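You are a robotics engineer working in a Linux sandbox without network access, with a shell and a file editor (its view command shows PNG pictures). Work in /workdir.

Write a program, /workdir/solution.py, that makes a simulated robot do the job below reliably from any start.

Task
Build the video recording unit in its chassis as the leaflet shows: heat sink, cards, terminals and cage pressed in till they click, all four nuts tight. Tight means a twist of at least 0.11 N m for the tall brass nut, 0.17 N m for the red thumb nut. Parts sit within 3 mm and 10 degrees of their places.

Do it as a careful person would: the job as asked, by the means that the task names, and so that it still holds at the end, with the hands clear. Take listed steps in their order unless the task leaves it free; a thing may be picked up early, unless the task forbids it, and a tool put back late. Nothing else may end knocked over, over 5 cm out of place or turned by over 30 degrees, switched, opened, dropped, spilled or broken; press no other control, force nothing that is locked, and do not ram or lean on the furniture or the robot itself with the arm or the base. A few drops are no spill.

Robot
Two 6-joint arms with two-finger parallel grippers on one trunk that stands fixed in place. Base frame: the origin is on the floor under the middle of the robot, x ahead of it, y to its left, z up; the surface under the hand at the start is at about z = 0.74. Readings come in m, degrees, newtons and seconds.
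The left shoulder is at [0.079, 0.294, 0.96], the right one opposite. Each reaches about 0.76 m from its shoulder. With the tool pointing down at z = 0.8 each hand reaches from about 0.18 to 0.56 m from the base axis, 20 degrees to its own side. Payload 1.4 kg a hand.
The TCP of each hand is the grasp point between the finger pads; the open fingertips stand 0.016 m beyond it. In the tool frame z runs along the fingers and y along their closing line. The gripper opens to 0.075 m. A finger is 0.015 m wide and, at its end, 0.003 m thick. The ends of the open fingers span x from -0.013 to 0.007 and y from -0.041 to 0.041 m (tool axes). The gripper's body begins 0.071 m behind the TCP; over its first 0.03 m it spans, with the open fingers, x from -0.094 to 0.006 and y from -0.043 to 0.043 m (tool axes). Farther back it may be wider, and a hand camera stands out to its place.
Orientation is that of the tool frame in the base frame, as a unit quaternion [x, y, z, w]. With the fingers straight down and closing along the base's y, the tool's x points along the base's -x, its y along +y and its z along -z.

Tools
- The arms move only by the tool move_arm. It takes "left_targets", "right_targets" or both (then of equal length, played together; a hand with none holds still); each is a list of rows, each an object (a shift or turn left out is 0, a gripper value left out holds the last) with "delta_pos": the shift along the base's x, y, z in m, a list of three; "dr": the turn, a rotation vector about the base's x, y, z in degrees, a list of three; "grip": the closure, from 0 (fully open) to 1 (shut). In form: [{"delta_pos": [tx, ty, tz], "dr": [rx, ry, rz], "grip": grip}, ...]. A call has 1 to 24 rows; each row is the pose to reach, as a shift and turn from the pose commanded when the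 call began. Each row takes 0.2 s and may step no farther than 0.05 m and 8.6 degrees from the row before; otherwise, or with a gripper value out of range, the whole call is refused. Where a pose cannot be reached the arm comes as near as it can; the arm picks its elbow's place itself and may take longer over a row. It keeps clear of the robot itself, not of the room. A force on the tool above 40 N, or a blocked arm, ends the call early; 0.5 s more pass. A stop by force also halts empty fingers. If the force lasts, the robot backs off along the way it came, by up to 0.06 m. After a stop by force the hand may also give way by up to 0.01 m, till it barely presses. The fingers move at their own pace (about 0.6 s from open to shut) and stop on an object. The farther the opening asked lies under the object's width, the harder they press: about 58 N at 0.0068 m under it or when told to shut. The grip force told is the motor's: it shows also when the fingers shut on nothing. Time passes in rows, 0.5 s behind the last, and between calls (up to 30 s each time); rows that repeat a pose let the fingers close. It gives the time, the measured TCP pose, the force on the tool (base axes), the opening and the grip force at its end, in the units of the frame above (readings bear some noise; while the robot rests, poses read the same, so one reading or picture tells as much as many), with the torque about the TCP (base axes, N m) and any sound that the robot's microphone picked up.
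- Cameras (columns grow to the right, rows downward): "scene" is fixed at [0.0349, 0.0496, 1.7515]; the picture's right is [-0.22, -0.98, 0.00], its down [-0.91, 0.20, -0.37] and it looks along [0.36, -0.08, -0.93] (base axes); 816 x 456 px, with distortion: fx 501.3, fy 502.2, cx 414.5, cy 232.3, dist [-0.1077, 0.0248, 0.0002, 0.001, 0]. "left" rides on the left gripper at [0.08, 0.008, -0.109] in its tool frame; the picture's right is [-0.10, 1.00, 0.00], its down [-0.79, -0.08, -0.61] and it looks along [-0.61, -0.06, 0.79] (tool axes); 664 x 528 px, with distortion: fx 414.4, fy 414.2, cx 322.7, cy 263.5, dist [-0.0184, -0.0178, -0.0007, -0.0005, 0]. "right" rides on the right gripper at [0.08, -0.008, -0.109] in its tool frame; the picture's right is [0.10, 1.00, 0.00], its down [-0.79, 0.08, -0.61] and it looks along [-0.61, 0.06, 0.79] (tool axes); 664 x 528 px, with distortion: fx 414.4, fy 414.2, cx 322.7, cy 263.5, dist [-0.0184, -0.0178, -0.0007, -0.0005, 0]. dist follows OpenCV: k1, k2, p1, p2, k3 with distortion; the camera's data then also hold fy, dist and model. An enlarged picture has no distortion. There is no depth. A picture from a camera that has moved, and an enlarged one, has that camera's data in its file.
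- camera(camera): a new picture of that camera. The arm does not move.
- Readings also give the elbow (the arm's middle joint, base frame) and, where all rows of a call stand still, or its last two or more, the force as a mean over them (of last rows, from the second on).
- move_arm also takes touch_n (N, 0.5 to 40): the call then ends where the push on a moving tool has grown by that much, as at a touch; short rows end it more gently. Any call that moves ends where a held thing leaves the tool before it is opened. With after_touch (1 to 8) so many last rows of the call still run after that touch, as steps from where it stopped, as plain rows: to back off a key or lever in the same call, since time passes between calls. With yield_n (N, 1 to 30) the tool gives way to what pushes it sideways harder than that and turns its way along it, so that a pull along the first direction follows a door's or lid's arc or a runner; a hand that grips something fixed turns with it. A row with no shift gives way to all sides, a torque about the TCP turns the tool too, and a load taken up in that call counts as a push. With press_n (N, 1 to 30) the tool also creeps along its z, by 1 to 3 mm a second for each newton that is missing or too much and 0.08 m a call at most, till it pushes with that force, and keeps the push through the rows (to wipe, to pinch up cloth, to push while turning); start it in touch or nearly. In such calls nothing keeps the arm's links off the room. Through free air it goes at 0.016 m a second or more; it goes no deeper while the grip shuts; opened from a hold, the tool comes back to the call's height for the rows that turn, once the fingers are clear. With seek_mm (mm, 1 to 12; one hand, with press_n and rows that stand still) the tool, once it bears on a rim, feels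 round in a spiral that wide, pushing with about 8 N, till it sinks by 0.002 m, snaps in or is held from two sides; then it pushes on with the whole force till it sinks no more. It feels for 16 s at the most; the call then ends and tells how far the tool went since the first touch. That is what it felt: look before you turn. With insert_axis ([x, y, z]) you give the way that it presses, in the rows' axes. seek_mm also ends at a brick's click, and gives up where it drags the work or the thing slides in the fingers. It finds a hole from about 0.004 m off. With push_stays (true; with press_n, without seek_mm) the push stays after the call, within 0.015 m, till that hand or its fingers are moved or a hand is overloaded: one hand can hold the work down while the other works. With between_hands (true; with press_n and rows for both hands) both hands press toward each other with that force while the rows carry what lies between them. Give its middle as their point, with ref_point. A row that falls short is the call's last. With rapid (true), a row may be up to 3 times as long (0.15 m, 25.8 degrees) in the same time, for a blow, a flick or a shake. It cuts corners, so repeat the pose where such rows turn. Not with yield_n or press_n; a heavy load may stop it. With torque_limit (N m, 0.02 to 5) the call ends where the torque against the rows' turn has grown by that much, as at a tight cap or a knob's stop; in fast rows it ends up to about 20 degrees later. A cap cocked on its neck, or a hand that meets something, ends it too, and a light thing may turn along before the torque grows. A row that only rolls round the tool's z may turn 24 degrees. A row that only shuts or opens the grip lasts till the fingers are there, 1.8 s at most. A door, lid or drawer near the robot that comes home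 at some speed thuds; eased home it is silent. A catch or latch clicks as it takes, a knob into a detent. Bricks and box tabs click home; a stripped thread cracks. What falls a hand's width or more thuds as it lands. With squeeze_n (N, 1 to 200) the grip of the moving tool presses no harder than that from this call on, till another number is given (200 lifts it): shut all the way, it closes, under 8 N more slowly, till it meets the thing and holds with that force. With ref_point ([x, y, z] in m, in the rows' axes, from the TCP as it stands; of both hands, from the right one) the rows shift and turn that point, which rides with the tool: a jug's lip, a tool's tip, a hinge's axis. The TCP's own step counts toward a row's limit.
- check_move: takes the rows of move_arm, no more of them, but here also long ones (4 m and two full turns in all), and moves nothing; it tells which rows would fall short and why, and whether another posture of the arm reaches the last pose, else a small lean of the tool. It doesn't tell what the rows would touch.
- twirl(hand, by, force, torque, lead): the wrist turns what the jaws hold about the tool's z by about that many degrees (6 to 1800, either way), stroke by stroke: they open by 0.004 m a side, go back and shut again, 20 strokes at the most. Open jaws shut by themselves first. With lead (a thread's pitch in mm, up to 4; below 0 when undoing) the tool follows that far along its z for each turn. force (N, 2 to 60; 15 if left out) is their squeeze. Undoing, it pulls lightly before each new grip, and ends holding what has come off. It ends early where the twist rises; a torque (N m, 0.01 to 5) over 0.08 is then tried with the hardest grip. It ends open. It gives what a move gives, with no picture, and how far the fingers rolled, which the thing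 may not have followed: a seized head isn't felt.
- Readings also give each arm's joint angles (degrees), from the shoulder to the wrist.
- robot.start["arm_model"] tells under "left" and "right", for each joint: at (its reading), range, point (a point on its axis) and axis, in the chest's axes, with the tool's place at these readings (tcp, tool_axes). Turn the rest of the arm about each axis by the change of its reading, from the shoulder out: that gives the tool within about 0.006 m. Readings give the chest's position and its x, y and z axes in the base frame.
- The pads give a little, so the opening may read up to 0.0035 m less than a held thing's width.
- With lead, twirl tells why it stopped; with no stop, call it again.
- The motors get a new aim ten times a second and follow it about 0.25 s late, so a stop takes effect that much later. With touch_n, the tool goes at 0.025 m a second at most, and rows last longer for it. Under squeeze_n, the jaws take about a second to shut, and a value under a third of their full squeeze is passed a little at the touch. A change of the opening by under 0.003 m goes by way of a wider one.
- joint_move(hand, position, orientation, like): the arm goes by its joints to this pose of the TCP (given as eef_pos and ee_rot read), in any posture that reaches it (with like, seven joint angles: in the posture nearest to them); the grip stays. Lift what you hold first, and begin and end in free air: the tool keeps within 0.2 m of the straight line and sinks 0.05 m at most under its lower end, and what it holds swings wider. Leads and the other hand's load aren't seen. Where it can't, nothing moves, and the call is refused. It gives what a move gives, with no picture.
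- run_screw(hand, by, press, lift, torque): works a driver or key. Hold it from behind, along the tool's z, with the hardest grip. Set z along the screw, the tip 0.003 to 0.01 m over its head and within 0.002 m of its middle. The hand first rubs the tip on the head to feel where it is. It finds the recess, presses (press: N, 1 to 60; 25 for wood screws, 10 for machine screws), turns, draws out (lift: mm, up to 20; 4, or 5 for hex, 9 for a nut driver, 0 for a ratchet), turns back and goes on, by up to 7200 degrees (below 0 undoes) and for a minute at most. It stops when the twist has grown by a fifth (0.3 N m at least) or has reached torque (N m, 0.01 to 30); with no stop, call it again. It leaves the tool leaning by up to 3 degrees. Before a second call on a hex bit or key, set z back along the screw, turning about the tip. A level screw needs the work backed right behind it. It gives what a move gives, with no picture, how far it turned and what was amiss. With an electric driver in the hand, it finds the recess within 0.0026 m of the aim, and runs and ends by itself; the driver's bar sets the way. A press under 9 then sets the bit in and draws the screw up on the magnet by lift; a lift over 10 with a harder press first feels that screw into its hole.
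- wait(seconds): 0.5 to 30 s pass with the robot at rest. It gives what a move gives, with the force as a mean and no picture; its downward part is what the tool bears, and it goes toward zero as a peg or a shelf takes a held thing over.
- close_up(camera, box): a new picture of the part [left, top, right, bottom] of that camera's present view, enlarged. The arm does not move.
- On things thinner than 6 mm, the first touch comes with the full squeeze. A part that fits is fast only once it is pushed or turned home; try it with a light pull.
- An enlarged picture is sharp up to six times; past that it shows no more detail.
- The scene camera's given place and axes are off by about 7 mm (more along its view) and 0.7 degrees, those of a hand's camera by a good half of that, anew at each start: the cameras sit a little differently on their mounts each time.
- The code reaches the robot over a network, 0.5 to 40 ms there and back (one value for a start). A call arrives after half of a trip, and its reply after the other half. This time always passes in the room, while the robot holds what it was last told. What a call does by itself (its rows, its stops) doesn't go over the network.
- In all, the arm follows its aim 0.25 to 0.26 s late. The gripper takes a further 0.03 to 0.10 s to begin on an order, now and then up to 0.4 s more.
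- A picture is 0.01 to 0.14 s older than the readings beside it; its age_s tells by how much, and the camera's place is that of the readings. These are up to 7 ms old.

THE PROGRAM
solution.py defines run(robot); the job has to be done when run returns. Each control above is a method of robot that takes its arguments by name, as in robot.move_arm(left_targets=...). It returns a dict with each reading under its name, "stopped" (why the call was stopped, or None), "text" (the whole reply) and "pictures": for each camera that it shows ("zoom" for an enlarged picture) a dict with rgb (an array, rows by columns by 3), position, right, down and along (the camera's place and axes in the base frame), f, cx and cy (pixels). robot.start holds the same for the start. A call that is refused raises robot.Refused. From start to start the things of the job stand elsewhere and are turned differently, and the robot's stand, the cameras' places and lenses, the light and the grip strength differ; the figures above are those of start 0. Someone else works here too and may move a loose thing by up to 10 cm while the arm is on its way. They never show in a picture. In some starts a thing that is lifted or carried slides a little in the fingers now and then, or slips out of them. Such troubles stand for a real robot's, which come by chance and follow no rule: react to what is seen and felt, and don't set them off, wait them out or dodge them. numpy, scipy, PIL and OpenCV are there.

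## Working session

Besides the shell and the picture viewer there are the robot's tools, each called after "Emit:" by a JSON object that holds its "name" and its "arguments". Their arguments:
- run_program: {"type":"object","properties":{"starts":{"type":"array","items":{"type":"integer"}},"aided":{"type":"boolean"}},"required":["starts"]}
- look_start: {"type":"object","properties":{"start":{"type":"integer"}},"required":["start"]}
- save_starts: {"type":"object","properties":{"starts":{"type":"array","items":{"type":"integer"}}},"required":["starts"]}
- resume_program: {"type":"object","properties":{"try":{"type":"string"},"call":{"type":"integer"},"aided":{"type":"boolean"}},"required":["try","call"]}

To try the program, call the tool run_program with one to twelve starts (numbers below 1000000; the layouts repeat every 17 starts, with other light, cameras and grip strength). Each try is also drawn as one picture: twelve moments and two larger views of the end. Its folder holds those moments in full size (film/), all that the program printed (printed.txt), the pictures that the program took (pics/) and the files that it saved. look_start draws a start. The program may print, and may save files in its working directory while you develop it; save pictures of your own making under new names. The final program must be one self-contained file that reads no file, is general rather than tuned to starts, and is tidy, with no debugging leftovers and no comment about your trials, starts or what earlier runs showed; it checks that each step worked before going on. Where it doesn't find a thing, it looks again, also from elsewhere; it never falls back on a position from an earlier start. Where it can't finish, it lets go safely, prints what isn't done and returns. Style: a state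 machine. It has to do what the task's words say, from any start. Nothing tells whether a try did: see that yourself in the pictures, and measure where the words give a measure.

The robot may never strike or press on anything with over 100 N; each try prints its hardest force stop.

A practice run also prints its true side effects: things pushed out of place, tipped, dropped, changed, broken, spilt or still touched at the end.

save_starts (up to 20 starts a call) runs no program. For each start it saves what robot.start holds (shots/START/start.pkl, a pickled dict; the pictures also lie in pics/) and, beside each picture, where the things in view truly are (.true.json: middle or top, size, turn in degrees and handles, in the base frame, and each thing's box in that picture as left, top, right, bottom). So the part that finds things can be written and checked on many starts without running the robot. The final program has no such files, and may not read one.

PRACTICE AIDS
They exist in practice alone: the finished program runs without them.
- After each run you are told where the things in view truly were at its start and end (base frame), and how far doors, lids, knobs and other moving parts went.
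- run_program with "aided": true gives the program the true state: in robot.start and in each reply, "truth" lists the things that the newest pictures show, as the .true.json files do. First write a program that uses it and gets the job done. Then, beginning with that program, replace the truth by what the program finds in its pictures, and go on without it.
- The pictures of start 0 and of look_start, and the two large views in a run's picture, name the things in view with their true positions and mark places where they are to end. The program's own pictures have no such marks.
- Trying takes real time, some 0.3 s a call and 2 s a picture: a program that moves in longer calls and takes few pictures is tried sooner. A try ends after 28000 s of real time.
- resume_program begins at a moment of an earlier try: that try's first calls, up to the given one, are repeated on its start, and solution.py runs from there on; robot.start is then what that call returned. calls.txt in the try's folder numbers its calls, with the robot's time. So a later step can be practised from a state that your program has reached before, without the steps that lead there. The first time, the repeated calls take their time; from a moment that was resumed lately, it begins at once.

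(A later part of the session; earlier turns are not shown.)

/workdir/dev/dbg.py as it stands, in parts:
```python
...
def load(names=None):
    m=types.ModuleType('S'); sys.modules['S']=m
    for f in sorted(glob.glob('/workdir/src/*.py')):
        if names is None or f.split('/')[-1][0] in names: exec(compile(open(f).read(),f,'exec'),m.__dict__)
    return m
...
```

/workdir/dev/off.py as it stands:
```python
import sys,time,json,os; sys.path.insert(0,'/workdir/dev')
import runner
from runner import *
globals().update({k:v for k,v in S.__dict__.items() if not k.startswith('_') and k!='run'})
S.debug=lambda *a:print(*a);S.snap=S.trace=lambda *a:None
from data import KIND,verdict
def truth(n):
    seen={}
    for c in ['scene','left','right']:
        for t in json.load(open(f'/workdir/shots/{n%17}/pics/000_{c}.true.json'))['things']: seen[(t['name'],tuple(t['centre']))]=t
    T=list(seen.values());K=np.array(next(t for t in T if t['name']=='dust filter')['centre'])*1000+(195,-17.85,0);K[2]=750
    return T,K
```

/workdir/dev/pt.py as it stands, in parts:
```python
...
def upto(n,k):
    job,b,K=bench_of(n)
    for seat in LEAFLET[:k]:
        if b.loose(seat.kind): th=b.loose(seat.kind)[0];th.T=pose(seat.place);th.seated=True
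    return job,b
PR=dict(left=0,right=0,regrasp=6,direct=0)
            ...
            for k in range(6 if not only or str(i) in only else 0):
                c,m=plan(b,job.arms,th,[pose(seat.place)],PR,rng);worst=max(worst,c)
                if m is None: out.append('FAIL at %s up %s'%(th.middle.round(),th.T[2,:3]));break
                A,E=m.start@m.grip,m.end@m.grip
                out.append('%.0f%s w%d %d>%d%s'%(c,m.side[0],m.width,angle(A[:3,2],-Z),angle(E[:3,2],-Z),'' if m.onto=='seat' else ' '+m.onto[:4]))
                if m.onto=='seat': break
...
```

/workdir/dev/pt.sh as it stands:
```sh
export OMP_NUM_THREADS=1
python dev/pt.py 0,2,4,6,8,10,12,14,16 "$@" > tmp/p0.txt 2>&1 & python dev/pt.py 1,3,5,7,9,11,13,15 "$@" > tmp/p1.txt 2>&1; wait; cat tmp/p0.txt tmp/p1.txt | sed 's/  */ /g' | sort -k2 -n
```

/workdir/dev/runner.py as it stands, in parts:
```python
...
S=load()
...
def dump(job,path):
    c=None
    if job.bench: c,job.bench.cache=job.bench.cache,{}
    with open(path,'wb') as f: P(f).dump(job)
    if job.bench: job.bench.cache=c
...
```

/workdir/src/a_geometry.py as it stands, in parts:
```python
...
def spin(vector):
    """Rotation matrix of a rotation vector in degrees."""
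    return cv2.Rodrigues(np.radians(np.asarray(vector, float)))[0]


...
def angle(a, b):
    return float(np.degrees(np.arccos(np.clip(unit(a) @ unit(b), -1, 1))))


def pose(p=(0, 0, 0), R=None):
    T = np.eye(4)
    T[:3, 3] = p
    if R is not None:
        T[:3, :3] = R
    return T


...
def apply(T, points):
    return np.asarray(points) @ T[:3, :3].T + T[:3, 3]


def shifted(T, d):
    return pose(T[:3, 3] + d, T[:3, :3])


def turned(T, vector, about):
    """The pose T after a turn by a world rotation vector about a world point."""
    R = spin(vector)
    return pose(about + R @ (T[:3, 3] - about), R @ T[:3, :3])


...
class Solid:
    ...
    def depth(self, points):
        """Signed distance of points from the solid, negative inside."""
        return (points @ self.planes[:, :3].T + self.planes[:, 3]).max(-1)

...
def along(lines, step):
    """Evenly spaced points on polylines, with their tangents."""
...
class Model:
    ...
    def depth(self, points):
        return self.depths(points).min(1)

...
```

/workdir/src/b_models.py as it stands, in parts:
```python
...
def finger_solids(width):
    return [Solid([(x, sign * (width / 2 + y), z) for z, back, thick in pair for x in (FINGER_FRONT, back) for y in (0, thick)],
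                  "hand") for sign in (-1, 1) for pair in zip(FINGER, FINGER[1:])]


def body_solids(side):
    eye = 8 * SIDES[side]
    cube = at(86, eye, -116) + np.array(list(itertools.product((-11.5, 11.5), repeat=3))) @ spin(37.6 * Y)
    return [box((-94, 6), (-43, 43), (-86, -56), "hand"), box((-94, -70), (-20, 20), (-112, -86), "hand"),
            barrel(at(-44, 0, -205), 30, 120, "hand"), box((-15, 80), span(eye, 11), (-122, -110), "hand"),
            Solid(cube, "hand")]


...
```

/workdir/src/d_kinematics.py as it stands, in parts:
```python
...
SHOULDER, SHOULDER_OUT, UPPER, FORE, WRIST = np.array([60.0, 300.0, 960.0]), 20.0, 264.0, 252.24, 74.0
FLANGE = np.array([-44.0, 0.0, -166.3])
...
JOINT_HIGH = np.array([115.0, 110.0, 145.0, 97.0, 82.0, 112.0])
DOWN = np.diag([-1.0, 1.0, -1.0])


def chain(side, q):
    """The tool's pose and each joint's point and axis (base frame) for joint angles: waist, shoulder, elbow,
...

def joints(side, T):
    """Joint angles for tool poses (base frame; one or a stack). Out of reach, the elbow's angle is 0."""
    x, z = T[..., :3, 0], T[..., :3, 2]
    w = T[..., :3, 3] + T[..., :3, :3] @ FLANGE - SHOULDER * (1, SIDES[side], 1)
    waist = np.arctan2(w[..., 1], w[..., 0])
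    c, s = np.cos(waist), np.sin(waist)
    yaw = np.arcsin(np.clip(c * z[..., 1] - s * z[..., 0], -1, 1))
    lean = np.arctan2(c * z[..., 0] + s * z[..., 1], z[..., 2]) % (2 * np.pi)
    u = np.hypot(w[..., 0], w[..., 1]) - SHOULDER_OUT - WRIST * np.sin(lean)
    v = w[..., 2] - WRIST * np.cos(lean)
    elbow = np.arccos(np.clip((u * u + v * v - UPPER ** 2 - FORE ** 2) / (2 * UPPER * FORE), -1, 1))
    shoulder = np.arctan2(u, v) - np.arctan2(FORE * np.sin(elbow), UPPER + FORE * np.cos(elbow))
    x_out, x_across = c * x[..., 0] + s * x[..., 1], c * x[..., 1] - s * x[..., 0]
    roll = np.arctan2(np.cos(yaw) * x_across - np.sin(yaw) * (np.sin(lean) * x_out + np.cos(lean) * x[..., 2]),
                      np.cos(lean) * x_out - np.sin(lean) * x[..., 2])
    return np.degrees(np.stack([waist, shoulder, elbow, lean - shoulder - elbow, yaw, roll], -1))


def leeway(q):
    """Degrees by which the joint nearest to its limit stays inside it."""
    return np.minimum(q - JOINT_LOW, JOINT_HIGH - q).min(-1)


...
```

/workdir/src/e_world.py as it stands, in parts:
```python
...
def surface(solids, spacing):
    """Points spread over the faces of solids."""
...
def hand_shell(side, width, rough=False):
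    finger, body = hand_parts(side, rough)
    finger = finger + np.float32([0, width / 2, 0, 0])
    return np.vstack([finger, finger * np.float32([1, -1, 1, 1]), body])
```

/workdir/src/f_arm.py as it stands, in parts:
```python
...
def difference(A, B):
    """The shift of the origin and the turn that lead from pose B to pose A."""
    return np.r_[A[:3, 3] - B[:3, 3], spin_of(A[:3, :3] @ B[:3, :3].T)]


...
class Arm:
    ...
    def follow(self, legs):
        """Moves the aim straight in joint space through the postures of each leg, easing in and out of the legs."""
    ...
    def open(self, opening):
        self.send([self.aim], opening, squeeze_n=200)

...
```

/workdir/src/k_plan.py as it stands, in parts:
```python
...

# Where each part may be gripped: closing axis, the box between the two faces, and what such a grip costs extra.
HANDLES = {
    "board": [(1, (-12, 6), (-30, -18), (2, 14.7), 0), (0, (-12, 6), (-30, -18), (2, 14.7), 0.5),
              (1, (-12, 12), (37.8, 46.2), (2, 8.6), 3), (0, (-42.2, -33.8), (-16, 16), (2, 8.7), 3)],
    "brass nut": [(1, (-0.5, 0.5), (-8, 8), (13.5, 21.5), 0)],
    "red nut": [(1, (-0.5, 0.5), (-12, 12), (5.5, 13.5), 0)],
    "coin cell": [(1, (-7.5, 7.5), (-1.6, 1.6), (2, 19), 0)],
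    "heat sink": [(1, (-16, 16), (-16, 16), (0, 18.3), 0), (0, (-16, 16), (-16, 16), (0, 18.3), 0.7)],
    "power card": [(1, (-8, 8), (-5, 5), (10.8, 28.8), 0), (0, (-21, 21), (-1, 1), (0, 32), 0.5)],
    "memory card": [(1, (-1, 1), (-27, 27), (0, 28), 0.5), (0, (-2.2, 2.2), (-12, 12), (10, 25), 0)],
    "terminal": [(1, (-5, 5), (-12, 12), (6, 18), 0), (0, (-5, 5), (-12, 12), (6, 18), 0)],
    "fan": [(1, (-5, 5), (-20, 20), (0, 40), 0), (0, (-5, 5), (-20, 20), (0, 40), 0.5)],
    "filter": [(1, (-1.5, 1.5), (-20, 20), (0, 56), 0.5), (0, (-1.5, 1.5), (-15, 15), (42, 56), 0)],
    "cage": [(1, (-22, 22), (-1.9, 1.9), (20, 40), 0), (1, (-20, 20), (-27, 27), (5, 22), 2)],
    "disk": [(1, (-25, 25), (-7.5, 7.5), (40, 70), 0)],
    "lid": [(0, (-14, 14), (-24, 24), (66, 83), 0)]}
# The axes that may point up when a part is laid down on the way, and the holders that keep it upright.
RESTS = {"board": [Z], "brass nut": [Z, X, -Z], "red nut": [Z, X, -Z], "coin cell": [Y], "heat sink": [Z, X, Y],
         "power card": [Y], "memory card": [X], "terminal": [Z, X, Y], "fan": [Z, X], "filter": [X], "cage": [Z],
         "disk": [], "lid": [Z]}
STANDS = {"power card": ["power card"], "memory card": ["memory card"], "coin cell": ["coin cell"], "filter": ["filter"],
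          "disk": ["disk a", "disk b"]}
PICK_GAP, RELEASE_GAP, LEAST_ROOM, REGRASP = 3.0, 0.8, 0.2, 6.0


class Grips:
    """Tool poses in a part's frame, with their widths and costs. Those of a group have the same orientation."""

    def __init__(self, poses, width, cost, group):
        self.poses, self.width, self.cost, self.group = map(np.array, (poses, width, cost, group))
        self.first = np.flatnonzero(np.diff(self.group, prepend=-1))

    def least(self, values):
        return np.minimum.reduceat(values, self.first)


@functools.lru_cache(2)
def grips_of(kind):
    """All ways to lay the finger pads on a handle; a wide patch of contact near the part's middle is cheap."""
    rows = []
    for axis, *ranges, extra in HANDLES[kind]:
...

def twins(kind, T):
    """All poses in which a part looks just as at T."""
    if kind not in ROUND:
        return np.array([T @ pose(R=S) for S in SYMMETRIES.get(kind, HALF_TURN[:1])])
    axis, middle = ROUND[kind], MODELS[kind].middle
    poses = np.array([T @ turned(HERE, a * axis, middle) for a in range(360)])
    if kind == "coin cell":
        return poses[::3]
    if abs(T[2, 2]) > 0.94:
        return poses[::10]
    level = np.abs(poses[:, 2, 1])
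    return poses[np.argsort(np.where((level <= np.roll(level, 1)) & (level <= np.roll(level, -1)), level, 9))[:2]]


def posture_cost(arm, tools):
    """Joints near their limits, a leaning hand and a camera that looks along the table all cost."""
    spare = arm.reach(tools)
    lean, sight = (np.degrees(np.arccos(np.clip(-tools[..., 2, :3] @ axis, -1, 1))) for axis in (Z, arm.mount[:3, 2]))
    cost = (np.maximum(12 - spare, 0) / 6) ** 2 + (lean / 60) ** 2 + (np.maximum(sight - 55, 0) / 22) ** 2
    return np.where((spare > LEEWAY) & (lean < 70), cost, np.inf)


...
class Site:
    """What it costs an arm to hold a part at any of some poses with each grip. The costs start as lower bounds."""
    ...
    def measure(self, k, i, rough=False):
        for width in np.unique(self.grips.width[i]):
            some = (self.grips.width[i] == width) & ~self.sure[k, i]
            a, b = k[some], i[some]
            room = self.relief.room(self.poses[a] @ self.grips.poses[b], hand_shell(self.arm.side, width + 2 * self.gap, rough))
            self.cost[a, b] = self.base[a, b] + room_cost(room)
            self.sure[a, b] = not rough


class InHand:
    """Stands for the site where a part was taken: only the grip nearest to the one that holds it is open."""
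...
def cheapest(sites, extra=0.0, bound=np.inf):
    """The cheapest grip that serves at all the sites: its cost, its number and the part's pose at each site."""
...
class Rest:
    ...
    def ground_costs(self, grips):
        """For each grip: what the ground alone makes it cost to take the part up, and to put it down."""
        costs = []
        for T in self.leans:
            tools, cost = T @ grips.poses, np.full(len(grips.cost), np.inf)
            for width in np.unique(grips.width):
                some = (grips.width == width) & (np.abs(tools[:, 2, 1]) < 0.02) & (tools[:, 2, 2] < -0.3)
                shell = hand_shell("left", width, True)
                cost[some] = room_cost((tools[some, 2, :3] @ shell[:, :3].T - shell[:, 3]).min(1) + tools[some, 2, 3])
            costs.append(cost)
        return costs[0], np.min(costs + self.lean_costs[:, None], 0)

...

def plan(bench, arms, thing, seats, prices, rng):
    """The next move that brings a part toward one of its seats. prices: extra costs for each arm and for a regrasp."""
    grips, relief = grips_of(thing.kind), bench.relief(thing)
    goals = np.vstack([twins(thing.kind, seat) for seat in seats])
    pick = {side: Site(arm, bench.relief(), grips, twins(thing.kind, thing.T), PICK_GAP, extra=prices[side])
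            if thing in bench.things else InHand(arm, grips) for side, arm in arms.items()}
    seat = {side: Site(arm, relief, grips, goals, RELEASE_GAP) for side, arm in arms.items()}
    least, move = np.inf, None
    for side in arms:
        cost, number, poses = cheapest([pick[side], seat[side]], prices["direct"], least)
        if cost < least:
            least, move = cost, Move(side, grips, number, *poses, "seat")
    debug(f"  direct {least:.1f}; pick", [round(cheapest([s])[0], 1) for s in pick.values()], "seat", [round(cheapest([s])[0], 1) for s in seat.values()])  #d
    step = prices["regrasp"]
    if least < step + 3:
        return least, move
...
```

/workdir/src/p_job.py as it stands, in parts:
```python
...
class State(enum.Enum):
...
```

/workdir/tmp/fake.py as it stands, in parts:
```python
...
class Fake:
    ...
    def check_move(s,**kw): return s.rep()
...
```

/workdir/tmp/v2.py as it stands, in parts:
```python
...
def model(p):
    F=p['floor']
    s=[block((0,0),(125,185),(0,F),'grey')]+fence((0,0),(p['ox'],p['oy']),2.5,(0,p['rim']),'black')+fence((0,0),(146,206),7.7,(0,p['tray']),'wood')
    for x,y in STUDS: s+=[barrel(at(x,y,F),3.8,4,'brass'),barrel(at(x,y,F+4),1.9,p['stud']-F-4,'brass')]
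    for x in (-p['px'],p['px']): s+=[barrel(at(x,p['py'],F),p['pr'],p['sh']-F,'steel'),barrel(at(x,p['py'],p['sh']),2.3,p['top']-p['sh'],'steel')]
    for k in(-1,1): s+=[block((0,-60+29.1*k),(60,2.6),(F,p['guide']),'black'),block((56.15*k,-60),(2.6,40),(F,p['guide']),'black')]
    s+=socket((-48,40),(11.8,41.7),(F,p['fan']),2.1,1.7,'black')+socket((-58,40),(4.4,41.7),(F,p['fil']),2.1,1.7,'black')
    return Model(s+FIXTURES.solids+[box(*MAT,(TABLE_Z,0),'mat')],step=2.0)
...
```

```bash
cd /workdir; cp src/k_plan.py tmp/k_plan_old.py; python - <<'E'
s=open('src/k_plan.py').read()
a=s.index("# Where each part may be gripped");b=s.index("def twins")
s=s[:a]+'''# Where each part may be gripped: closing axis, the box between the two faces, and what such a grip costs extra.
HANDLES = {
    "board": [(1, (-12, 6), (-30, -18), (2, 14.7), 0), (0, (-12, 6), (-30, -18), (2, 14.7), 0.5),
              (1, (-12, 12), (37.8, 46.2), (2, 8.6), 3), (0, (-42.2, -33.8), (-16, 16), (2, 8.7), 3)],
    "brass nut": [(1, (-0.5, 0.5), (-8, 8), (13.5, 21.5), 0)],
    "red nut": [(1, (-0.5, 0.5), (-12, 12), (5.5, 13.5), 0)],
    "coin cell": [(1, (-7.5, 7.5), (-1.6, 1.6), (2, 19), 0)],
    "heat sink": [(1, (-16, 16), (-16, 16), (0, 18.3), 0), (0, (-16, 16), (-16, 16), (0, 18.3), 0.7)],
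    "power card": [(1, (-8, 8), (-5, 5), (10.8, 28.8), 0), (0, (-21, 21), (-1, 1), (0, 32), 0.5)],
    "memory card": [(1, (-1, 1), (-27, 27), (0, 28), 0.5), (0, (-2.2, 2.2), (-12, 12), (10, 25), 0)],
    "terminal": [(1, (-5, 5), (-12, 12), (6, 18), 0), (0, (-5, 5), (-12, 12), (6, 18), 0)],
    "fan": [(1, (-5, 5), (-20, 20), (0, 40), 0), (0, (-5, 5), (-20, 20), (0, 40), 0.5)],
    "filter": [(1, (-1.5, 1.5), (-20, 20), (0, 56), 0.5), (0, (-1.5, 1.5), (-15, 15), (42, 56), 0)],
    "cage": [(1, (-22, 22), (-1.9, 1.9), (20, 40), 0), (1, (-20, 20), (-27, 27), (5, 22), 2)],
    "disk": [(1, (-25, 25), (-7.5, 7.5), (40, 70), 0)],
    "lid": [(0, (-14, 14), (-24, 24), (66, 83), 0)]}
# More handles, for parts that lie awkwardly.
SPARE_HANDLES = {
    "brass nut": [(2, (-4, 4), (-4, 4), (0, 22), 2)], "red nut": [(2, (-4, 4), (-4, 4), (0, 14), 2)],
    "coin cell": [(0, (-10, 10), (-1.6, 1.6), (9.5, 10.5), 2)], "heat sink": [(2, (-16, 16), (-16, 16), (0, 18.3), 1)],
    "power card": [(2, (-12, 12), (-1, 1), (0, 32), 1)], "memory card": [(2, (-1, 1), (-14, 14), (0, 28), 1)],
    "terminal": [(2, (-3, 3), (-11, 11), (0, 18), 1)], "filter": [(2, (-1.5, 1.5), (-14, 14), (0, 56), 1)],
    "disk": [(2, (-25, 25), (-7.5, 7.5), (0, 70), 2), (1, (20, 50), (-7.5, 7.5), (40, 70), 2)]}
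# The axes that may point up when a part is laid down on the way, and the holders that keep it upright.
RESTS = {"board": [Z], "brass nut": [Z, X, -Z], "red nut": [Z, X, -Z], "coin cell": [Y], "heat sink": [Z, X, Y],
         "power card": [Y], "memory card": [X], "terminal": [Z, X, Y], "fan": [Z, X], "filter": [X], "cage": [Z, Y],
         "disk": [X], "lid": [Z]}
STANDS = {"power card": ["power card"], "memory card": ["memory card"], "coin cell": ["coin cell"], "filter": ["filter"],
          "disk": ["disk a", "disk b"]}
LEAST_ROOM, REGRASP = 0.2, 6.0


class Grips:
    """Tool poses in a part's frame, with their widths and costs. Those of a group have the same orientation.
    Bold grips are more, and they make do with narrower margins."""

    def __init__(self, bold, poses, width, cost, group):
        self.poses, self.width, self.cost, self.group = map(np.array, (poses, width, cost, group))
        self.first = np.flatnonzero(np.diff(self.group, prepend=-1))
        self.bold, self.pick_gap, self.release_gap = (bold, 1.5, 0.2) if bold else (bold, 3.0, 0.8)

    def least(self, values):
        return np.minimum.reduceat(values, self.first)

    def shell(self, side, width, rough):
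        return hand_shell(side, width, rough) * np.float32([1, 1, 1, 0.35 if self.bold else 1])


@functools.lru_cache(2)
def grips_of(kind, bold=False):
    """All ways to lay the finger pads on a handle; a wide patch of contact near the part's middle is cheap."""
    rows, depths = [], (3, 4.5) * bold + (6, 8, 10, 12.5, 15, 18, 22, 27)
    for axis, *ranges, extra in HANDLES[kind] + SPARE_HANDLES.get(kind, []) * bold:
        closing, start = np.eye(3)[axis], -Z if axis < 2 else X
        face = np.array(list(itertools.product(*([np.mean(r)] if k == axis else np.linspace(*r, int(np.ptp(r)) + 1)
                                                 for k, r in enumerate(ranges)))))
        middle = face.mean(0)
        for sign, turn in itertools.product((1, -1), range(0, 360, 3 if axis < 2 else 9)):
            z = spin(turn * closing) @ start
            if z[2] > -0.4 and kind in ALWAYS_UPRIGHT or turn and kind == "coin cell" and axis == 1:
                continue
            R = np.array([np.cross(sign * closing, z), sign * closing, z]).T
            local = (face - middle) @ R
            places = np.array([(x, 0, local[:, 2].min() + depth - 16) for depth in depths for x in (-6, -3, 0, 3, 6, 10, 14)])
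            x, z = (local[:, k] - places[:, k, None] for k in (0, 2))
            on = (x < FINGER_FRONT - 1.5) & (z < 14.5 + bold) & (z > -12) & (x > FINGER[0][1] + 2 - bold + 0.87 * (z - 16))
            count = np.maximum(on.sum(1), 1)
            centre = on @ face / count[:, None]
            spread = np.sqrt(np.maximum(on @ (face ** 2).sum(1) / count - (centre ** 2).sum(1), 1e-6))
            off, rim = np.linalg.norm(np.cross(centre - middle, start), axis=1), np.abs((on * x).sum(1) / count + 2)
            cost = (2.6 / spread) ** 2 + (off / 7) ** 2 + (rim / 9) ** 2 + 0.9 * np.maximum(6 - (on * (16 - z)).max(1), 0) * bold
            group = rows[-1][3] + 1 if rows else 0
            rows += [(pose(middle + R @ p, R), np.ptp(ranges[axis]), extra + c, group) for p, c in zip(places, cost) if c < 4.5 + 4 * bold]
    return Grips(bold, *zip(*rows))


'''+s[b:]
s=s.replace('''def posture_cost(''','''def slack(poses, point, tilts, lifts=(0,)):
    """The poses, also tilted about a point of the part and raised, and what each of these departures costs."""
    turns = [0 * X] + [sign * a * axis for a in tilts for axis in (X, Y) for sign in (1, -1)]
    ways = list(itertools.product(poses, turns, lifts))
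    return (np.array([shifted(turned(T, turn, apply(T, point)), lift * Z) for T, turn, lift in ways]),
            np.array([0.7 * np.linalg.norm(turn) + 0.6 * lift for _, turn, lift in ways]))


def posture_cost(''')
s=s.replace("hand_shell(self.arm.side, width + 2 * self.gap, rough))","self.grips.shell(self.arm.side, width + 2 * self.gap, rough))")
s=s.replace('shell = hand_shell("left", width, True)','shell = grips.shell("left", width, True)')
a=s.index("def plan(");b=s.index("    least, move = np.inf, None")
s=s[:a]+'''def plan(bench, arms, thing, seat, prices, rng):
    """The next move that brings a part toward its seat. prices: extra costs for each arm, a regrasp and a direct move."""
    least, move = plan_with(grips_of(thing.kind), bench, arms, thing, seat, prices, rng)
    if least > 20:
        cost, other = plan_with(grips_of(thing.kind, True), bench, arms, thing, seat, prices, rng)
        if cost + 7 < least:
            return cost + 7, other
    return least, move


def plan_with(grips, bench, arms, thing, goal, prices, rng):
    relief, loose = bench.relief(thing), grips.bold and thing.kind[-3:] != "nut"
    starts, askew = slack(twins(thing.kind, thing.T), thing.model.middle, (4, 8)[:loose + (thing.kind == "lid")] * grips.bold)
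    goals, awry = slack(twins(thing.kind, pose(goal.place)), 0 * Z, (3,) * loose,
                        (0, min(goal.mouth - goal.place[2] - 2.5, 6))[:1 + (loose and not goal.fastening)])
    pick = {side: Site(arm, bench.relief(), grips, starts, grips.pick_gap, extra=prices[side] + askew)
            if thing in bench.things else InHand(arm, grips) for side, arm in arms.items()}
    seat = {side: Site(arm, relief, grips, goals, grips.release_gap, extra=awry) for side, arm in arms.items()}
'''+s[b:]
s=s.replace("PICK_GAP","grips.pick_gap")
open('src/k_plan.py','w').write(s)
s=open('dev/pt.py').read()
s=s.replace("[pose(seat.place)],PR","seat,PR")
s=s.replace("out.append('%.0f%s w%d %d>%d%s'%(c,m.side[0]","out.append('%.0f%s w%d %d>%d%s'%(c,m.side[0]+('~%d'%angle(m.end[:3,2],Z) if m.onto=='seat' and kind not in ROUND and angle(m.end[:3,2],Z)%90>1 else '')")
open('dev/pt.py','w').write(s)
E
cat > tmp/v3.py <<'E'
import sys;sys.path.insert(0,'dev')
from pt import *
# seat feasibility only, for all kit offsets
seen=set()
for n in (0,1,2,3,4,5,6,10,11,13):
    out=[];t0=time.time()
    for k in map(int,sys.argv[1].split(',')):
        job,b=upto(n,k);goal=LEAFLET[k];kind=goal.kind
        b.things=[t for t in b.things if t.seated];rel=b.relief()
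        for bold in (False,True):
            g=grips_of(kind,bold);loose=bold and kind[-3:]!='nut'
            goals,awry=slack(twins(kind,pose(goal.place)),0*Z,(3,)*loose,(0,min(goal.mouth-goal.place[2]-2.5,6))[:1+(loose and not goal.fastening)])
            r=[cheapest([Site(a,rel,g,goals,g.release_gap,extra=awry)]) for a in job.arms.values()];j=int(r[1][0]<r[0][0]);c,i,p=r[j]
            if c<14: break
        out.append('%d:%s%.0f%s'%(k,'B'*bold,c,'lr'[j])+(' w%d l%d t%d z%.0f'%(g.width[i],angle((p[0]@g.poses[i])[:3,2],-Z),min(angle(p[0][:3,1],Z),angle(p[0][:3,1],-Z))-90 if kind=='coin cell' else angle(p[0][:3,2],Z)%90,apply(p[0],MODELS[kind].middle)[2]-goal.place[2]-MODELS[kind].middle[2]) if p else ''))
    print(n,*out,'%.0fs'%(time.time()-t0),sep=' | ',flush=True)
E
export OMP_NUM_THREADS=1; (python tmp/v3.py 3,6,14 > tmp/p0.txt 2>&1 & python tmp/v3.py 7,8 > tmp/p1.txt 2>&1; wait); cat tmp/p0.txt tmp/p1.txt
```

```text
0 | 3:2l w3 l27 t0 z0 | 6:0l w4 l21 t0 z0 | 14:2l w28 l45 t0 z0 | 4s
1 | 3:B4l w3 l30 t0 z0 | 6:1l w4 l30 t0 z0 | 14:8l w28 l66 t0 z0 | 13s
2 | 3:1r w3 l21 t0 z0 | 6:4r w4 l32 t0 z0 | 14:B4r w28 l45 t2 z-0 | 2s
3 | 3:1l w3 l18 t0 z0 | 6:0l w4 l21 t0 z0 | 14:0l w28 l3 t0 z0 | 1s
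4 | 3:1r w3 l18 t0 z0 | 6:0r w4 l11 t0 z0 | 14:0r w28 l21 t0 z0 | 1s
5 | 3:1r w3 l18 t0 z0 | 6:0r w4 l21 t0 z0 | 14:1r w28 l36 t0 z0 | 1s
6 | 3:1l w3 l18 t0 z0 | 6:0r w4 l11 t0 z0 | 14:0r w28 l23 t0 z0 | 1s
10 | 3:1l w3 l18 t0 z0 | 6:0l w4 l21 t0 z0 | 14:0l w28 l18 t0 z0 | 1s
11 | 3:1l w3 l18 t0 z0 | 6:0l w4 l21 t0 z0 | 14:0l w28 l12 t0 z0 | 2s
13 | 3:1r w3 l18 t0 z0 | 6:0r w4 l14 t0 z0 | 14:0l w28 l3 t0 z0 | 2s
0 | 7:B6l w24 l30 t2 z-0 | 8:2l w24 l32 t0 z-0 | 4s
1 | 7:B9l w24 l36 t2 z-0 | 8:3l w24 l39 t0 z-0 | 0s
2 | 7:B9r w24 l39 t2 z-0 | 8:2r w24 l36 t0 z-0 | 0s
3 | 7:1l w10 l11 t0 z-0 | 8:1l w10 l23 t0 z-0 | 0s
4 | 7:B6r w24 l30 t2 z-0 | 8:1r w24 l26 t0 z-0 | 1s
5 | 7:B8r w24 l33 t2 z-0 | 8:2r w24 l32 t0 z-0 | 1s
6 | 7:2l w10 l27 t0 z-0 | 8:1l w24 l23 t0 z-0 | 0s
10 | 7:1l w10 l21 t0 z-0 | 8:1l w10 l23 t0 z-0 | 0s
11 | 7:1l w10 l14 t0 z-0 | 8:1l w10 l23 t0 z-0 | 0s
13 | 7:1l w10 l11 t0 z-0 | 8:1l w24 l11 t0 z-0 | 0s
```

```bash
cd /workdir; grep -rh "check_move" --include=*.py tmp dev | head -5; grep -rh "would meet" runs/*/printed.txt runs/*/debug.txt 2>/dev/null | cut -c1-260 | sort | uniq -c | sort -rn | head -5; grep -l "check_move" runs/*/calls.txt | head -3
```

```text
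    def check_move(s,**kw): return s.rep()
      1  268  324.4   !! move_arm left hand out of reach, approached as far as the arm can: row 3 (row 3: the arm would meet the robot's body; short by 0.006 m and 1.0 degrees)
runs/005_start9/calls.txt
runs/009_start2/calls.txt
runs/009_start3/calls.txt
```

```bash
cd /workdir; ls runs/009_start2 runs/005_start9; head -c 1500 runs/009_start2/printed.txt; echo; grep -h -i -e body -e itself runs/00[59]_*/printed.txt | cut -c1-300 | head; grep -n "1[0-9][0-9] .*!!\|!!" runs/019_*/debug.txt | cut -c1-220 | head
```

```text
runs/005_start9:
calls.txt
film.png
printed.txt
solution.py

runs/009_start2:
calls.txt
film
film.png
log.pkl
p0000.png
p0001.png
p0002.png
p0003.png
p0004.png
p0005.png
p0006.png
p0007.png
p0008.png
p0009.png
p0010.png
p0011.png
p0012.png
p0013.png
p0014.png
p0015.png
p0028.png
p0029.png
p0030.png
p0031.png
p0032.png
p0033.png
pics
printed.txt
solution.py
left mount 0.88 [-2.37 -2.17  5.12  0.31  0.13  0.02]
left 0 52 seen 302 of 620 score 0.67 [-1.58 24.39 -5.86  3.59  2.7  -7.84] 6s
left 1 170 seen 221 of 343 score 0.56 [-2.68 -4.3   3.73 -0.89  0.01  0.09] 11s
left 2 149 seen 76 of 126 score 0.53 [-0.31 -2.51  1.31 -0.37 -0.04  0.09] 15s
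left 3 83 seen 30 of 51 score 0.57 [-2.28 -2.59 -0.73 -0.33  0.17 -0.42] 22s
left 4 178 seen 16 of 21 score 0.54 [ 1.97  0.5   0.67 -0.19 -0.49  0.08] 25s
left 5 124 seen 5 of 5 score 0.57 [ 0.99 -0.22 -0.4   0.22 -0.08  0.07] 29s
right mount 0.81 [ 1.26 -1.48 -4.23  0.05  0.14  0.3 ]
right 0 116 seen 221 of 475 score 0.46 [ 3.61  8.74 -0.42 -0.39  0.87 -6.15] 6s
right 1 153 seen 198 of 268 score 0.21 [0. 0. 0. 0. 0. 0.] 8s
right 2 159 seen 190 of 268 score 0.55 [ 3.51  1.22 -1.91  0.62  0.75  0.17] 11s
right 3 48 seen 70 of 79 score 0.24 [0. 0. 0. 0. 0. 0.] 13s
right 4 66 seen 66 of 79 score 0.44 [  0.11  10.72 -29.86   0.87   2.86  -0.13] 15s
right 5 163 seen 11 of 13 score 0.51 [ 0.97 -3.23  4.77 -0.37  0.59  0.02] 18s

runs/019_start12/debug.txt:280: 268  324.4   !! move_arm left hand out of reach, approached as far as the arm can: row 3 (row 3: the arm would meet the robot's body; short by 0.006 m and 1.0 degrees)
```

```bash
cd /workdir; cat > tmp/h9.py <<'E'
import pickle,os
def probe():
    R=SPY.r;rng=np.random.default_rng(int(os.getcwd().split('start')[-1]));out=[]
    arms={s:Arm(SPY,s,pose(KIT_NEAR)) for s in SIDES};side=list(SIDES)[rng.integers(2)] if 0 else list(SIDES)[int(os.getcwd()[-1])%2]
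    arm=arms[side];other=arms['left' if side=='right' else 'right']
    other.follow([[other.q+(0,-8,-5,0,0,0)],[PARK*(SIDES[other.side],1,1,1,1,1)]])
    sh=hand_shell(side,40)[:,:3];box_=TRUNK_SEEN
    while len(out)<260:
        T=pose(rng.uniform((150,-260,745),(300,260,830)),spin(rng.uniform(0,60)*spin(rng.uniform(0,360)*Z)@X)@spin(rng.uniform(0,360)*Z)@DOWN)
        q=joints(side,T)
        if leeway(q)<2: continue
        pts=np.vstack([apply(T,sh),chain(side,q)[1][3:]])
        d=box_.depth(pts).min()
        if not 0<d<75 or pts[:,2].min()<738: continue
        rows=[]
        for G in (shifted(T,(60,0,70)),T):
            s=difference(G,arm.aim);rows.append({"delta_pos":(s[:3]/1000).tolist(),"dr":s[3:].tolist()})
        try: t=R.check_move(**{side+'_targets':rows})['text']
        except Exception as e: t='EXC '+str(e)
        out.append((side,T,t,arm.opening))
    pickle.dump(out,open('probe.pkl','wb'))
    return State.DONE
S.Job.find_kit=lambda self:probe()
E
echo '{"keep":0,"hook":"/workdir/tmp/h9.py"}' > dev/cfg.json
```

```text
(no output)
```

Emit:
{"name": "run_program", "arguments": {"starts": [0,3,12,13]}}

```text
start 0: the program ran to its end; ended at 12 s after 261 calls; force stops 0; side effects: none; picture: runs/024_start0/film.png
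truly, at the start (base frame, m): main board middle [0.379, 0.344, 0.747], turned -88.0 degrees; coin cell middle [0.389, 0.065, 0.76], turned -90.0 degrees; cooling fan middle [0.278, -0.129, 0.745], turned 84.0 degrees; dust filter middle [0.365, 0.005, 0.778], turned -90.0 degrees; video disk middle [0.4, -0.17, 0.785], turned -90.0 degrees; video disk middle [0.4, -0.235, 0.785], turned -90.0 degrees; recorder lid middle [0.548, -0.239, 0.791], turned 81.0 degrees; tall brass nut middle [0.654, 0.196, 0.761], turned 33.0 degrees; tall brass nut middle [0.369, -0.037, 0.761], turned -177.0 degrees; heat sink middle [0.606, 0.131, 0.759], turned -176.0 degrees; memory card middle [0.485, 0.155, 0.764], turned -90.0 degrees; power card middle [0.284, 0.157, 0.756], turned 30.0 degrees; alarm terminal middle [0.355, 0.181, 0.759], turned 29.0 degrees; alarm terminal middle [0.272, -0.076, 0.749], turned -96.0 degrees; disk cage middle [0.4, -0.085, 0.77], turned -90.0 degrees; red thumb nut middle [0.314, -0.327, 0.757], turned 113.0 degrees
truly, at the end (base frame, m): main board middle [0.379, 0.344, 0.747], turned -88.0 degrees; coin cell middle [0.389, 0.065, 0.76], turned -90.0 degrees; cooling fan middle [0.278, -0.129, 0.745], turned 84.0 degrees; dust filter middle [0.365, 0.005, 0.778], turned -90.0 degrees; video disk middle [0.4, -0.17, 0.785], turned -90.0 degrees; video disk middle [0.4, -0.235, 0.785], turned -90.0 degrees; recorder lid middle [0.548, -0.239, 0.791], turned 81.0 degrees; tall brass nut middle [0.654, 0.196, 0.761], turned 33.0 degrees; tall brass nut middle [0.369, -0.037, 0.761], turned -177.0 degrees; heat sink middle [0.606, 0.131, 0.759], turned -176.0 degrees; memory card middle [0.485, 0.155, 0.764], turned -90.0 degrees; power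 card middle [0.284, 0.157, 0.756], turned 30.0 degrees; alarm terminal middle [0.355, 0.181, 0.759], turned 29.0 degrees; alarm terminal middle [0.272, -0.076, 0.749], turned -96.0 degrees; disk cage middle [0.4, -0.085, 0.77], turned -90.0 degrees; red thumb nut middle [0.314, -0.327, 0.757], turned 113.0 degrees
calls 1 t 3.5 pics 0

start 3: the program ran to its end; ended at 7 s after 261 calls; force stops 0; side effects: none; picture: runs/024_start3/film.png
truly, at the start (base frame, m): main board middle [0.492, 0.317, 0.765], turned -90.0 degrees; coin cell middle [0.289, 0.165, 0.76], turned -90.0 degrees; cooling fan middle [0.246, 0.309, 0.77], turned -88.0 degrees; dust filter middle [0.265, 0.105, 0.778], turned -90.0 degrees; video disk middle [0.3, -0.07, 0.785], turned -90.0 degrees; video disk middle [0.3, -0.135, 0.785], turned -90.0 degrees; recorder lid middle [0.468, -0.138, 0.791], turned -90.0 degrees; tall brass nut middle [0.24, 0.199, 0.761], turned -166.0 degrees; tall brass nut middle [0.244, 0.419, 0.751], turned -77.0 degrees; heat sink middle [0.238, 0.253, 0.759], turned 35.0 degrees; memory card middle [0.385, 0.255, 0.764], turned -90.0 degrees; power card middle [0.31, 0.394, 0.75], turned -112.0 degrees; alarm terminal middle [0.321, 0.331, 0.759], turned 95.0 degrees; alarm terminal middle [0.329, 0.195, 0.759], turned 149.0 degrees; disk cage middle [0.3, 0.015, 0.77], turned -90.0 degrees; red thumb nut middle [0.206, -0.008, 0.757], turned -171.0 degrees
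truly, at the end (base frame, m): main board middle [0.492, 0.317, 0.765], turned -90.0 degrees; coin cell middle [0.289, 0.165, 0.76], turned -90.0 degrees; cooling fan middle [0.246, 0.309, 0.77], turned -88.0 degrees; dust filter middle [0.265, 0.105, 0.778], turned -90.0 degrees; video disk middle [0.3, -0.07, 0.785], turned -90.0 degrees; video disk middle [0.3, -0.135, 0.785], turned -90.0 degrees; recorder lid middle [0.468, -0.138, 0.791], turned -90.0 degrees; tall brass nut middle [0.24, 0.199, 0.761], turned -166.0 degrees; tall brass nut middle [0.244, 0.419, 0.751], turned -77.0 degrees; heat sink middle [0.238, 0.253, 0.759], turned 35.0 degrees; memory card middle [0.385, 0.255, 0.764], turned -90.0 degrees; power card middle [0.31, 0.394, 0.75], turned -112.0 degrees; alarm terminal middle [0.321, 0.331, 0.759], turned 95.0 degrees; alarm terminal middle [0.329, 0.195, 0.759], turned 149.0 degrees; disk cage middle [0.3, 0.015, 0.77], turned -90.0 degrees; red thumb nut middle [0.206, -0.008, 0.757], turned -171.0 degrees
calls 1 t 2.8 pics 0

start 12: the program ran to its end; ended at 16 s after 261 calls; force stops 0; side effects: none; picture: runs/024_start12/film.png
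truly, at the start (base frame, m): main board middle [0.534, 0.183, 0.765], turned -76.0 degrees; coin cell middle [0.34, 0.065, 0.76], turned -90.0 degrees; cooling fan middle [0.325, 0.309, 0.745], turned 31.0 degrees; dust filter middle [0.315, 0.005, 0.778], turned -90.0 degrees; video disk middle [0.35, -0.17, 0.785], turned -90.0 degrees; video disk middle [0.35, -0.235, 0.785], turned -90.0 degrees; recorder lid middle [0.518, -0.238, 0.791], turned -90.0 degrees; tall brass nut middle [0.258, 0.043, 0.761], turned 94.0 degrees; tall brass nut middle [0.391, 0.178, 0.761], turned -155.0 degrees; heat sink middle [0.414, 0.245, 0.759], turned -113.0 degrees; memory card middle [0.435, 0.155, 0.764], turned -90.0 degrees; power card middle [0.359, -0.014, 0.766], turned -23.0 degrees; alarm terminal middle [0.291, 0.321, 0.749], turned -90.0 degrees; alarm terminal middle [0.269, -0.094, 0.759], turned -160.0 degrees; disk cage middle [0.35, -0.085, 0.77], turned -90.0 degrees; red thumb nut middle [0.247, -0.176, 0.749], turned 45.0 degrees
truly, at the end (base frame, m): main board middle [0.534, 0.183, 0.765], turned -76.0 degrees; coin cell middle [0.34, 0.065, 0.76], turned -90.0 degrees; cooling fan middle [0.325, 0.309, 0.745], turned 31.0 degrees; dust filter middle [0.315, 0.005, 0.778], turned -90.0 degrees; video disk middle [0.35, -0.17, 0.785], turned -90.0 degrees; video disk middle [0.35, -0.235, 0.785], turned -90.0 degrees; recorder lid middle [0.518, -0.238, 0.791], turned -90.0 degrees; tall brass nut middle [0.258, 0.043, 0.761], turned 94.0 degrees; tall brass nut middle [0.391, 0.178, 0.761], turned -155.0 degrees; heat sink middle [0.414, 0.245, 0.759], turned -113.0 degrees; memory card middle [0.435, 0.155, 0.764], turned -90.0 degrees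; power card middle [0.359, -0.014, 0.766], turned -23.0 degrees; alarm terminal middle [0.291, 0.321, 0.749], turned -90.0 degrees; alarm terminal middle [0.269, -0.094, 0.759], turned -160.0 degrees; disk cage middle [0.35, -0.085, 0.77], turned -90.0 degrees; red thumb nut middle [0.247, -0.176, 0.749], turned 45.0 degrees
calls 1 t 4.0 pics 0

start 13: the program ran to its end; ended at 6 s after 261 calls; force stops 0; side effects: none; picture: runs/024_start13/film.png
truly, at the start (base frame, m): main board middle [0.238, 0.235, 0.76], turned 57.0 degrees; coin cell middle [0.289, 0.115, 0.76], turned -90.0 degrees; cooling fan middle [0.18, -0.072, 0.76], turned 109.0 degrees; dust filter middle [0.265, 0.055, 0.778], turned -90.0 degrees; video disk middle [0.3, -0.12, 0.785], turned -90.0 degrees; video disk middle [0.3, -0.185, 0.785], turned -90.0 degrees; recorder lid middle [0.468, -0.188, 0.791], turned -90.0 degrees; tall brass nut middle [0.401, 0.253, 0.761], turned 90.0 degrees; tall brass nut middle [0.367, 0.385, 0.751], turned -138.0 degrees; heat sink middle [0.218, 0.365, 0.749], turned -48.0 degrees; memory card middle [0.385, 0.205, 0.764], turned -90.0 degrees; power card middle [0.19, 0.056, 0.748], turned 0.0 degrees; alarm terminal middle [0.324, 0.351, 0.745], turned -12.0 degrees; alarm terminal middle [0.297, 0.034, 0.759], turned 117.0 degrees; disk cage middle [0.3, -0.035, 0.77], turned -90.0 degrees; red thumb nut middle [0.187, -0.164, 0.747], turned -80.0 degrees
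truly, at the end (base frame, m): main board middle [0.238, 0.235, 0.76], turned 57.0 degrees; coin cell middle [0.289, 0.115, 0.76], turned -90.0 degrees; cooling fan middle [0.18, -0.072, 0.76], turned 109.0 degrees; dust filter middle [0.265, 0.055, 0.778], turned -90.0 degrees; video disk middle [0.3, -0.12, 0.785], turned -90.0 degrees; video disk middle [0.3, -0.185, 0.785], turned -90.0 degrees; recorder lid middle [0.468, -0.188, 0.791], turned -90.0 degrees; tall brass nut middle [0.401, 0.253, 0.761], turned 90.0 degrees; tall brass nut middle [0.367, 0.385, 0.751], turned -138.0 degrees; heat sink middle [0.218, 0.365, 0.749], turned -48.0 degrees; memory card middle [0.385, 0.205, 0.764], turned -90.0 degrees; power card middle [0.19, 0.056, 0.748], turned 0.0 degrees; alarm terminal middle [0.324, 0.351, 0.745], turned -12.0 degrees; alarm terminal middle [0.297, 0.034, 0.759], turned 117.0 degrees; disk cage middle [0.3, -0.035, 0.77], turned -90.0 degrees; red thumb nut middle [0.187, -0.164, 0.747], turned -80.0 degrees
calls 1 t 2.8 pics 0
```

```bash
cd /workdir; cat > tmp/v4.py <<'E'
import sys,re,collections;sys.path.insert(0,'dev')
from off import *
D=[x for f in glob.glob('runs/024_*/probe.pkl') for x in pickle.load(open(f,'rb'))]
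c=collections.Counter(re.sub(r'-?[\d.]{3,}','#',t)[:330] for s,T,t,o in D)
for k,v in c.most_common(8): print(v,k.replace('\n',' / '))
E
python tmp/v4.py
```

```text
538 every row is in reach
116 left hand would fall short: row 2 (row 2: the arm would meet the robot's body; short by # m and # degrees; no clear posture reaches the last pose from here; it does with the tool turned by [#, #, #] degrees about the base axes)
98 right hand would fall short: row 2 (row 2: the arm would meet the robot's body; short by # m and # degrees; no clear posture reaches the last pose from here; it does with the tool turned by [#, #, #] degrees about the base axes)
87 left hand would fall short: row 2 (row 2: the arm would meet the robot's body; short by # m and # degrees; no clear posture reaches the last pose from here)
87 right hand would fall short: row 2 (row 2: the arm would meet the robot's body; short by # m and # degrees; no clear posture reaches the last pose from here)
28 right hand would fall short: row 1 (row 1: joint 4 at its end (1 is at the shoulder); short by # m and # degrees; another posture of the arm reaches the last pose)
22 left hand would fall short: row 1 (row 1: joint 4 at its end (1 is at the shoulder); short by # m and # degrees; another posture of the arm reaches the last pose)
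9 left hand would fall short: row 1, 2 (row 1: joint 4 at its end (1 is at the shoulder); short by # m and # degrees; no clear posture reaches the last pose from here)
```

```bash
cd /workdir; cat > tmp/v4.py <<'E'
import sys,re,collections;sys.path.insert(0,'dev')
from off import *
D=[x for f in glob.glob('runs/024_*/probe.pkl') for x in pickle.load(open(f,'rb'))]
D=[(s,T,"robot's body" in t) for s,T,t,o in D if 'row 1' not in t and ('every' in t or "body" in t)]
y=np.array([d[2] for d in D]);print(len(D),y.mean())
def dist(p,front=138,top=835):
    dx,dz=p[...,0]-front,p[...,2]-top
    return np.where((dx>0)&(dz>0),np.hypot(dx,dz),np.maximum(dx,dz))
fing=np.vstack([s.corners for s in finger_solids(75)]);parts=dict(finger=surface(finger_solids(75),8),rail=surface(body_solids('left')[:2],8),motor=surface(body_solids('left')[2:3],8))
P={k:np.array([apply(T,p) for s,T,_ in D]) for k,p in parts.items()}
P['cam']=np.array([apply(T,surface(body_solids(s)[3:],12)[:120]) for s,T,_ in D])
P['wrist']=np.array([chain(s,joints(s,T))[1][3:5] for s,T,_ in D])
F={k:dist(p).min(1) for k,p in P.items()}
for k,f in F.items(): print(k,'least in free poses',np.sort(f[~y])[:6].round(),np.percentile(f[~y],5).round())
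lim={k:np.percentile(f[~y],0.5) for k,f in F.items()}
# trunk box fit with all hand points
allp=np.concatenate([P[k] for k in ('finger','rail','motor')],1)
for name,p in (('hand',allp),('hand+cam',np.concatenate([allp,P['cam']],1))):
  res=[]
  for front in range(120,180,5):
    for top in range(815,900,5):
        d=dist(p,front,top).min(1)
        res+=[(((d<m)!=y).mean(),front,top,m) for m in (0,10,20,30,40)]
  print(name,sorted(res)[:4])
pickle.dump((D,y),open('tmp/trunk.pkl','wb'))
E
python tmp/v4.py
```

```text
926 0.4190064794816415
finger least in free poses [ 7. 16. 18. 21. 22. 22.] 27.0
rail least in free poses [26. 27. 28. 28. 29. 32.] 39.0
motor least in free poses [37. 37. 38. 38. 39. 42.] 68.0
cam least in free poses [18. 21. 21. 21. 22. 22.] 31.0
wrist least in free poses [67. 69. 69. 70. 72. 74.] 124.0
hand [(np.float64(0.0755939524838013), 160, 855, 0), (np.float64(0.07667386609071274), 150, 855, 10), (np.float64(0.07667386609071274), 160, 850, 0), (np.float64(0.07667386609071274), 160, 860, 0)]
hand+cam [(np.float64(0.032397408207343416), 160, 850, 0), (np.float64(0.032397408207343416), 160, 855, 0), (np.float64(0.0367170626349892), 150, 845, 10), (np.float64(0.04103671706263499), 155, 840, 10)]
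```

```bash
cd /workdir; python - <<'E'
s=open('src/d_kinematics.py').read()
s=s.replace('''def joints(side, T):''','''def forward(side, q):
    """The rotations and places (base frame) of the tool for a stack of joint angles."""
    lean = np.cumsum(q[:, 1:4], 1)
    R = Rotation.from_euler("ZY", np.c_[q[:, 0], lean[:, 2]], degrees=True)
    R = (R * Rotation.from_euler("XZ", q[:, 4:] * (-1, 1), degrees=True)).as_matrix()
    out, up = (f(np.radians(lean)) @ (UPPER, FORE, WRIST) for f in (np.sin, np.cos))
    wrist = np.c_[(out + SHOULDER_OUT)[:, None] * np.c_[np.cos(np.radians(q[:, 0])), np.sin(np.radians(q[:, 0]))], up]
    return R, SHOULDER * (1, SIDES[side], 1) + wrist - R @ FLANGE


def trunk_room(side, q):
    """For a stack of postures: how far the hand stays from the zone that the robot keeps free round its trunk."""
    R, p = forward(side, q)
    room, near = np.full(len(q), 99.0), p[:, 0] < 420
    x, z = (R[near, k] @ hand_outline(side).T + p[near, k, None] for k in (0, 2))
    room[near] = np.maximum(x - TRUNK_ZONE[0], z - TRUNK_ZONE[1]).min(1)
    return room


@functools.cache
def hand_outline(side):
    ridges = [ridge for solid in finger_solids(WIDEST) + body_solids(side) for ridge in solid.ridges()]
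    points = np.vstack([*ridges, along(ridges, 15)[0]])
    return points[np.unique(np.floor(points / 14), axis=0, return_index=True)[1]]


def joints(side, T):''')
s=s.replace("DOWN = np.diag([-1.0, 1.0, -1.0])","DOWN = np.diag([-1.0, 1.0, -1.0])\nTRUNK_ZONE = (160.0, 854.0)")
open('src/d_kinematics.py','w').write(s)
E
cat > tmp/v4.py <<'E'
import sys;sys.path.insert(0,'dev')
from off import *
D,y=pickle.load(open('tmp/trunk.pkl','rb'))
q=np.array([joints(s,T) for s,T,_ in D]);R,p=forward(D[0][0],q[:1]);print(abs(R[0]-D[0][1][:3,:3]).max(),p-D[0][1][:3,3],len(hand_outline('left')))
for zone in ((160,854),(158,850),(162,852),(158,856),(162,858)):
    S.TRUNK_ZONE=zone
    r=np.array([trunk_room(s,q[i:i+1])[0] for i,(s,T,_) in enumerate(D)])
    print(zone,'blocked but room>2.5:',np.sort(r[y&(r>2.5)]).round(),'free but <2.5',(~y&(r<2.5)).sum(),np.percentile(r[~y&(r<2.5)],(0,10,50)).round())
S.TRUNK_ZONE=(160,854)
for i,(s,T,_) in enumerate(D):
    r=trunk_room(s,q[i:i+1])[0]
    if y[i] and r>2.5:
        P=apply(T,hand_outline(s));k=np.maximum(P[:,0]-160,P[:,2]-854).argmin();print(s,r.round(),hand_outline(s)[k].round(),P[k].round())
E
python tmp/v4.py
```

```text
6.106226635438361e-16 [[ 0. -0.  0.]] 327
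(160, 854) blocked but room>2.5: [ 3.  3.  3.  3. 13.] free but <2.5 20 [-15.  -3.   1.]
(158, 850) blocked but room>2.5: [ 3.  3.  3.  3.  3.  3.  3.  3.  3.  3.  3.  3.  4.  4.  4.  4.  4.  4.  4.  5.  5.  5.  5. 15.] free but <2.5 6 [-13.  -8.   1.]
(162, 852) blocked but room>2.5: [11.] free but <2.5 31 [-17.  -2.   1.]
(158, 856) blocked but room>2.5: [ 3.  3.  3.  3.  3.  3.  3.  3.  4.  4.  4.  4.  4.  5.  5.  5.  5. 15.] free but <2.5 17 [-13.  -3.  -0.]
(162, 858) blocked but room>2.5: [11.] free but <2.5 52 [-17.  -4.   1.]
right 3.0 [-94.  61. -68.] [163. -95. 806.]
right 13.0 [  6.  61. -47.] [ 173. -193.  851.]
left 3.0 [-94. -61. -68.] [163. -75. 795.]
left 3.0 [ 6. 38. 16.] [163.  -7. 805.]
right 3.0 [  6. -38.  16.] [163.  15. 818.]
```

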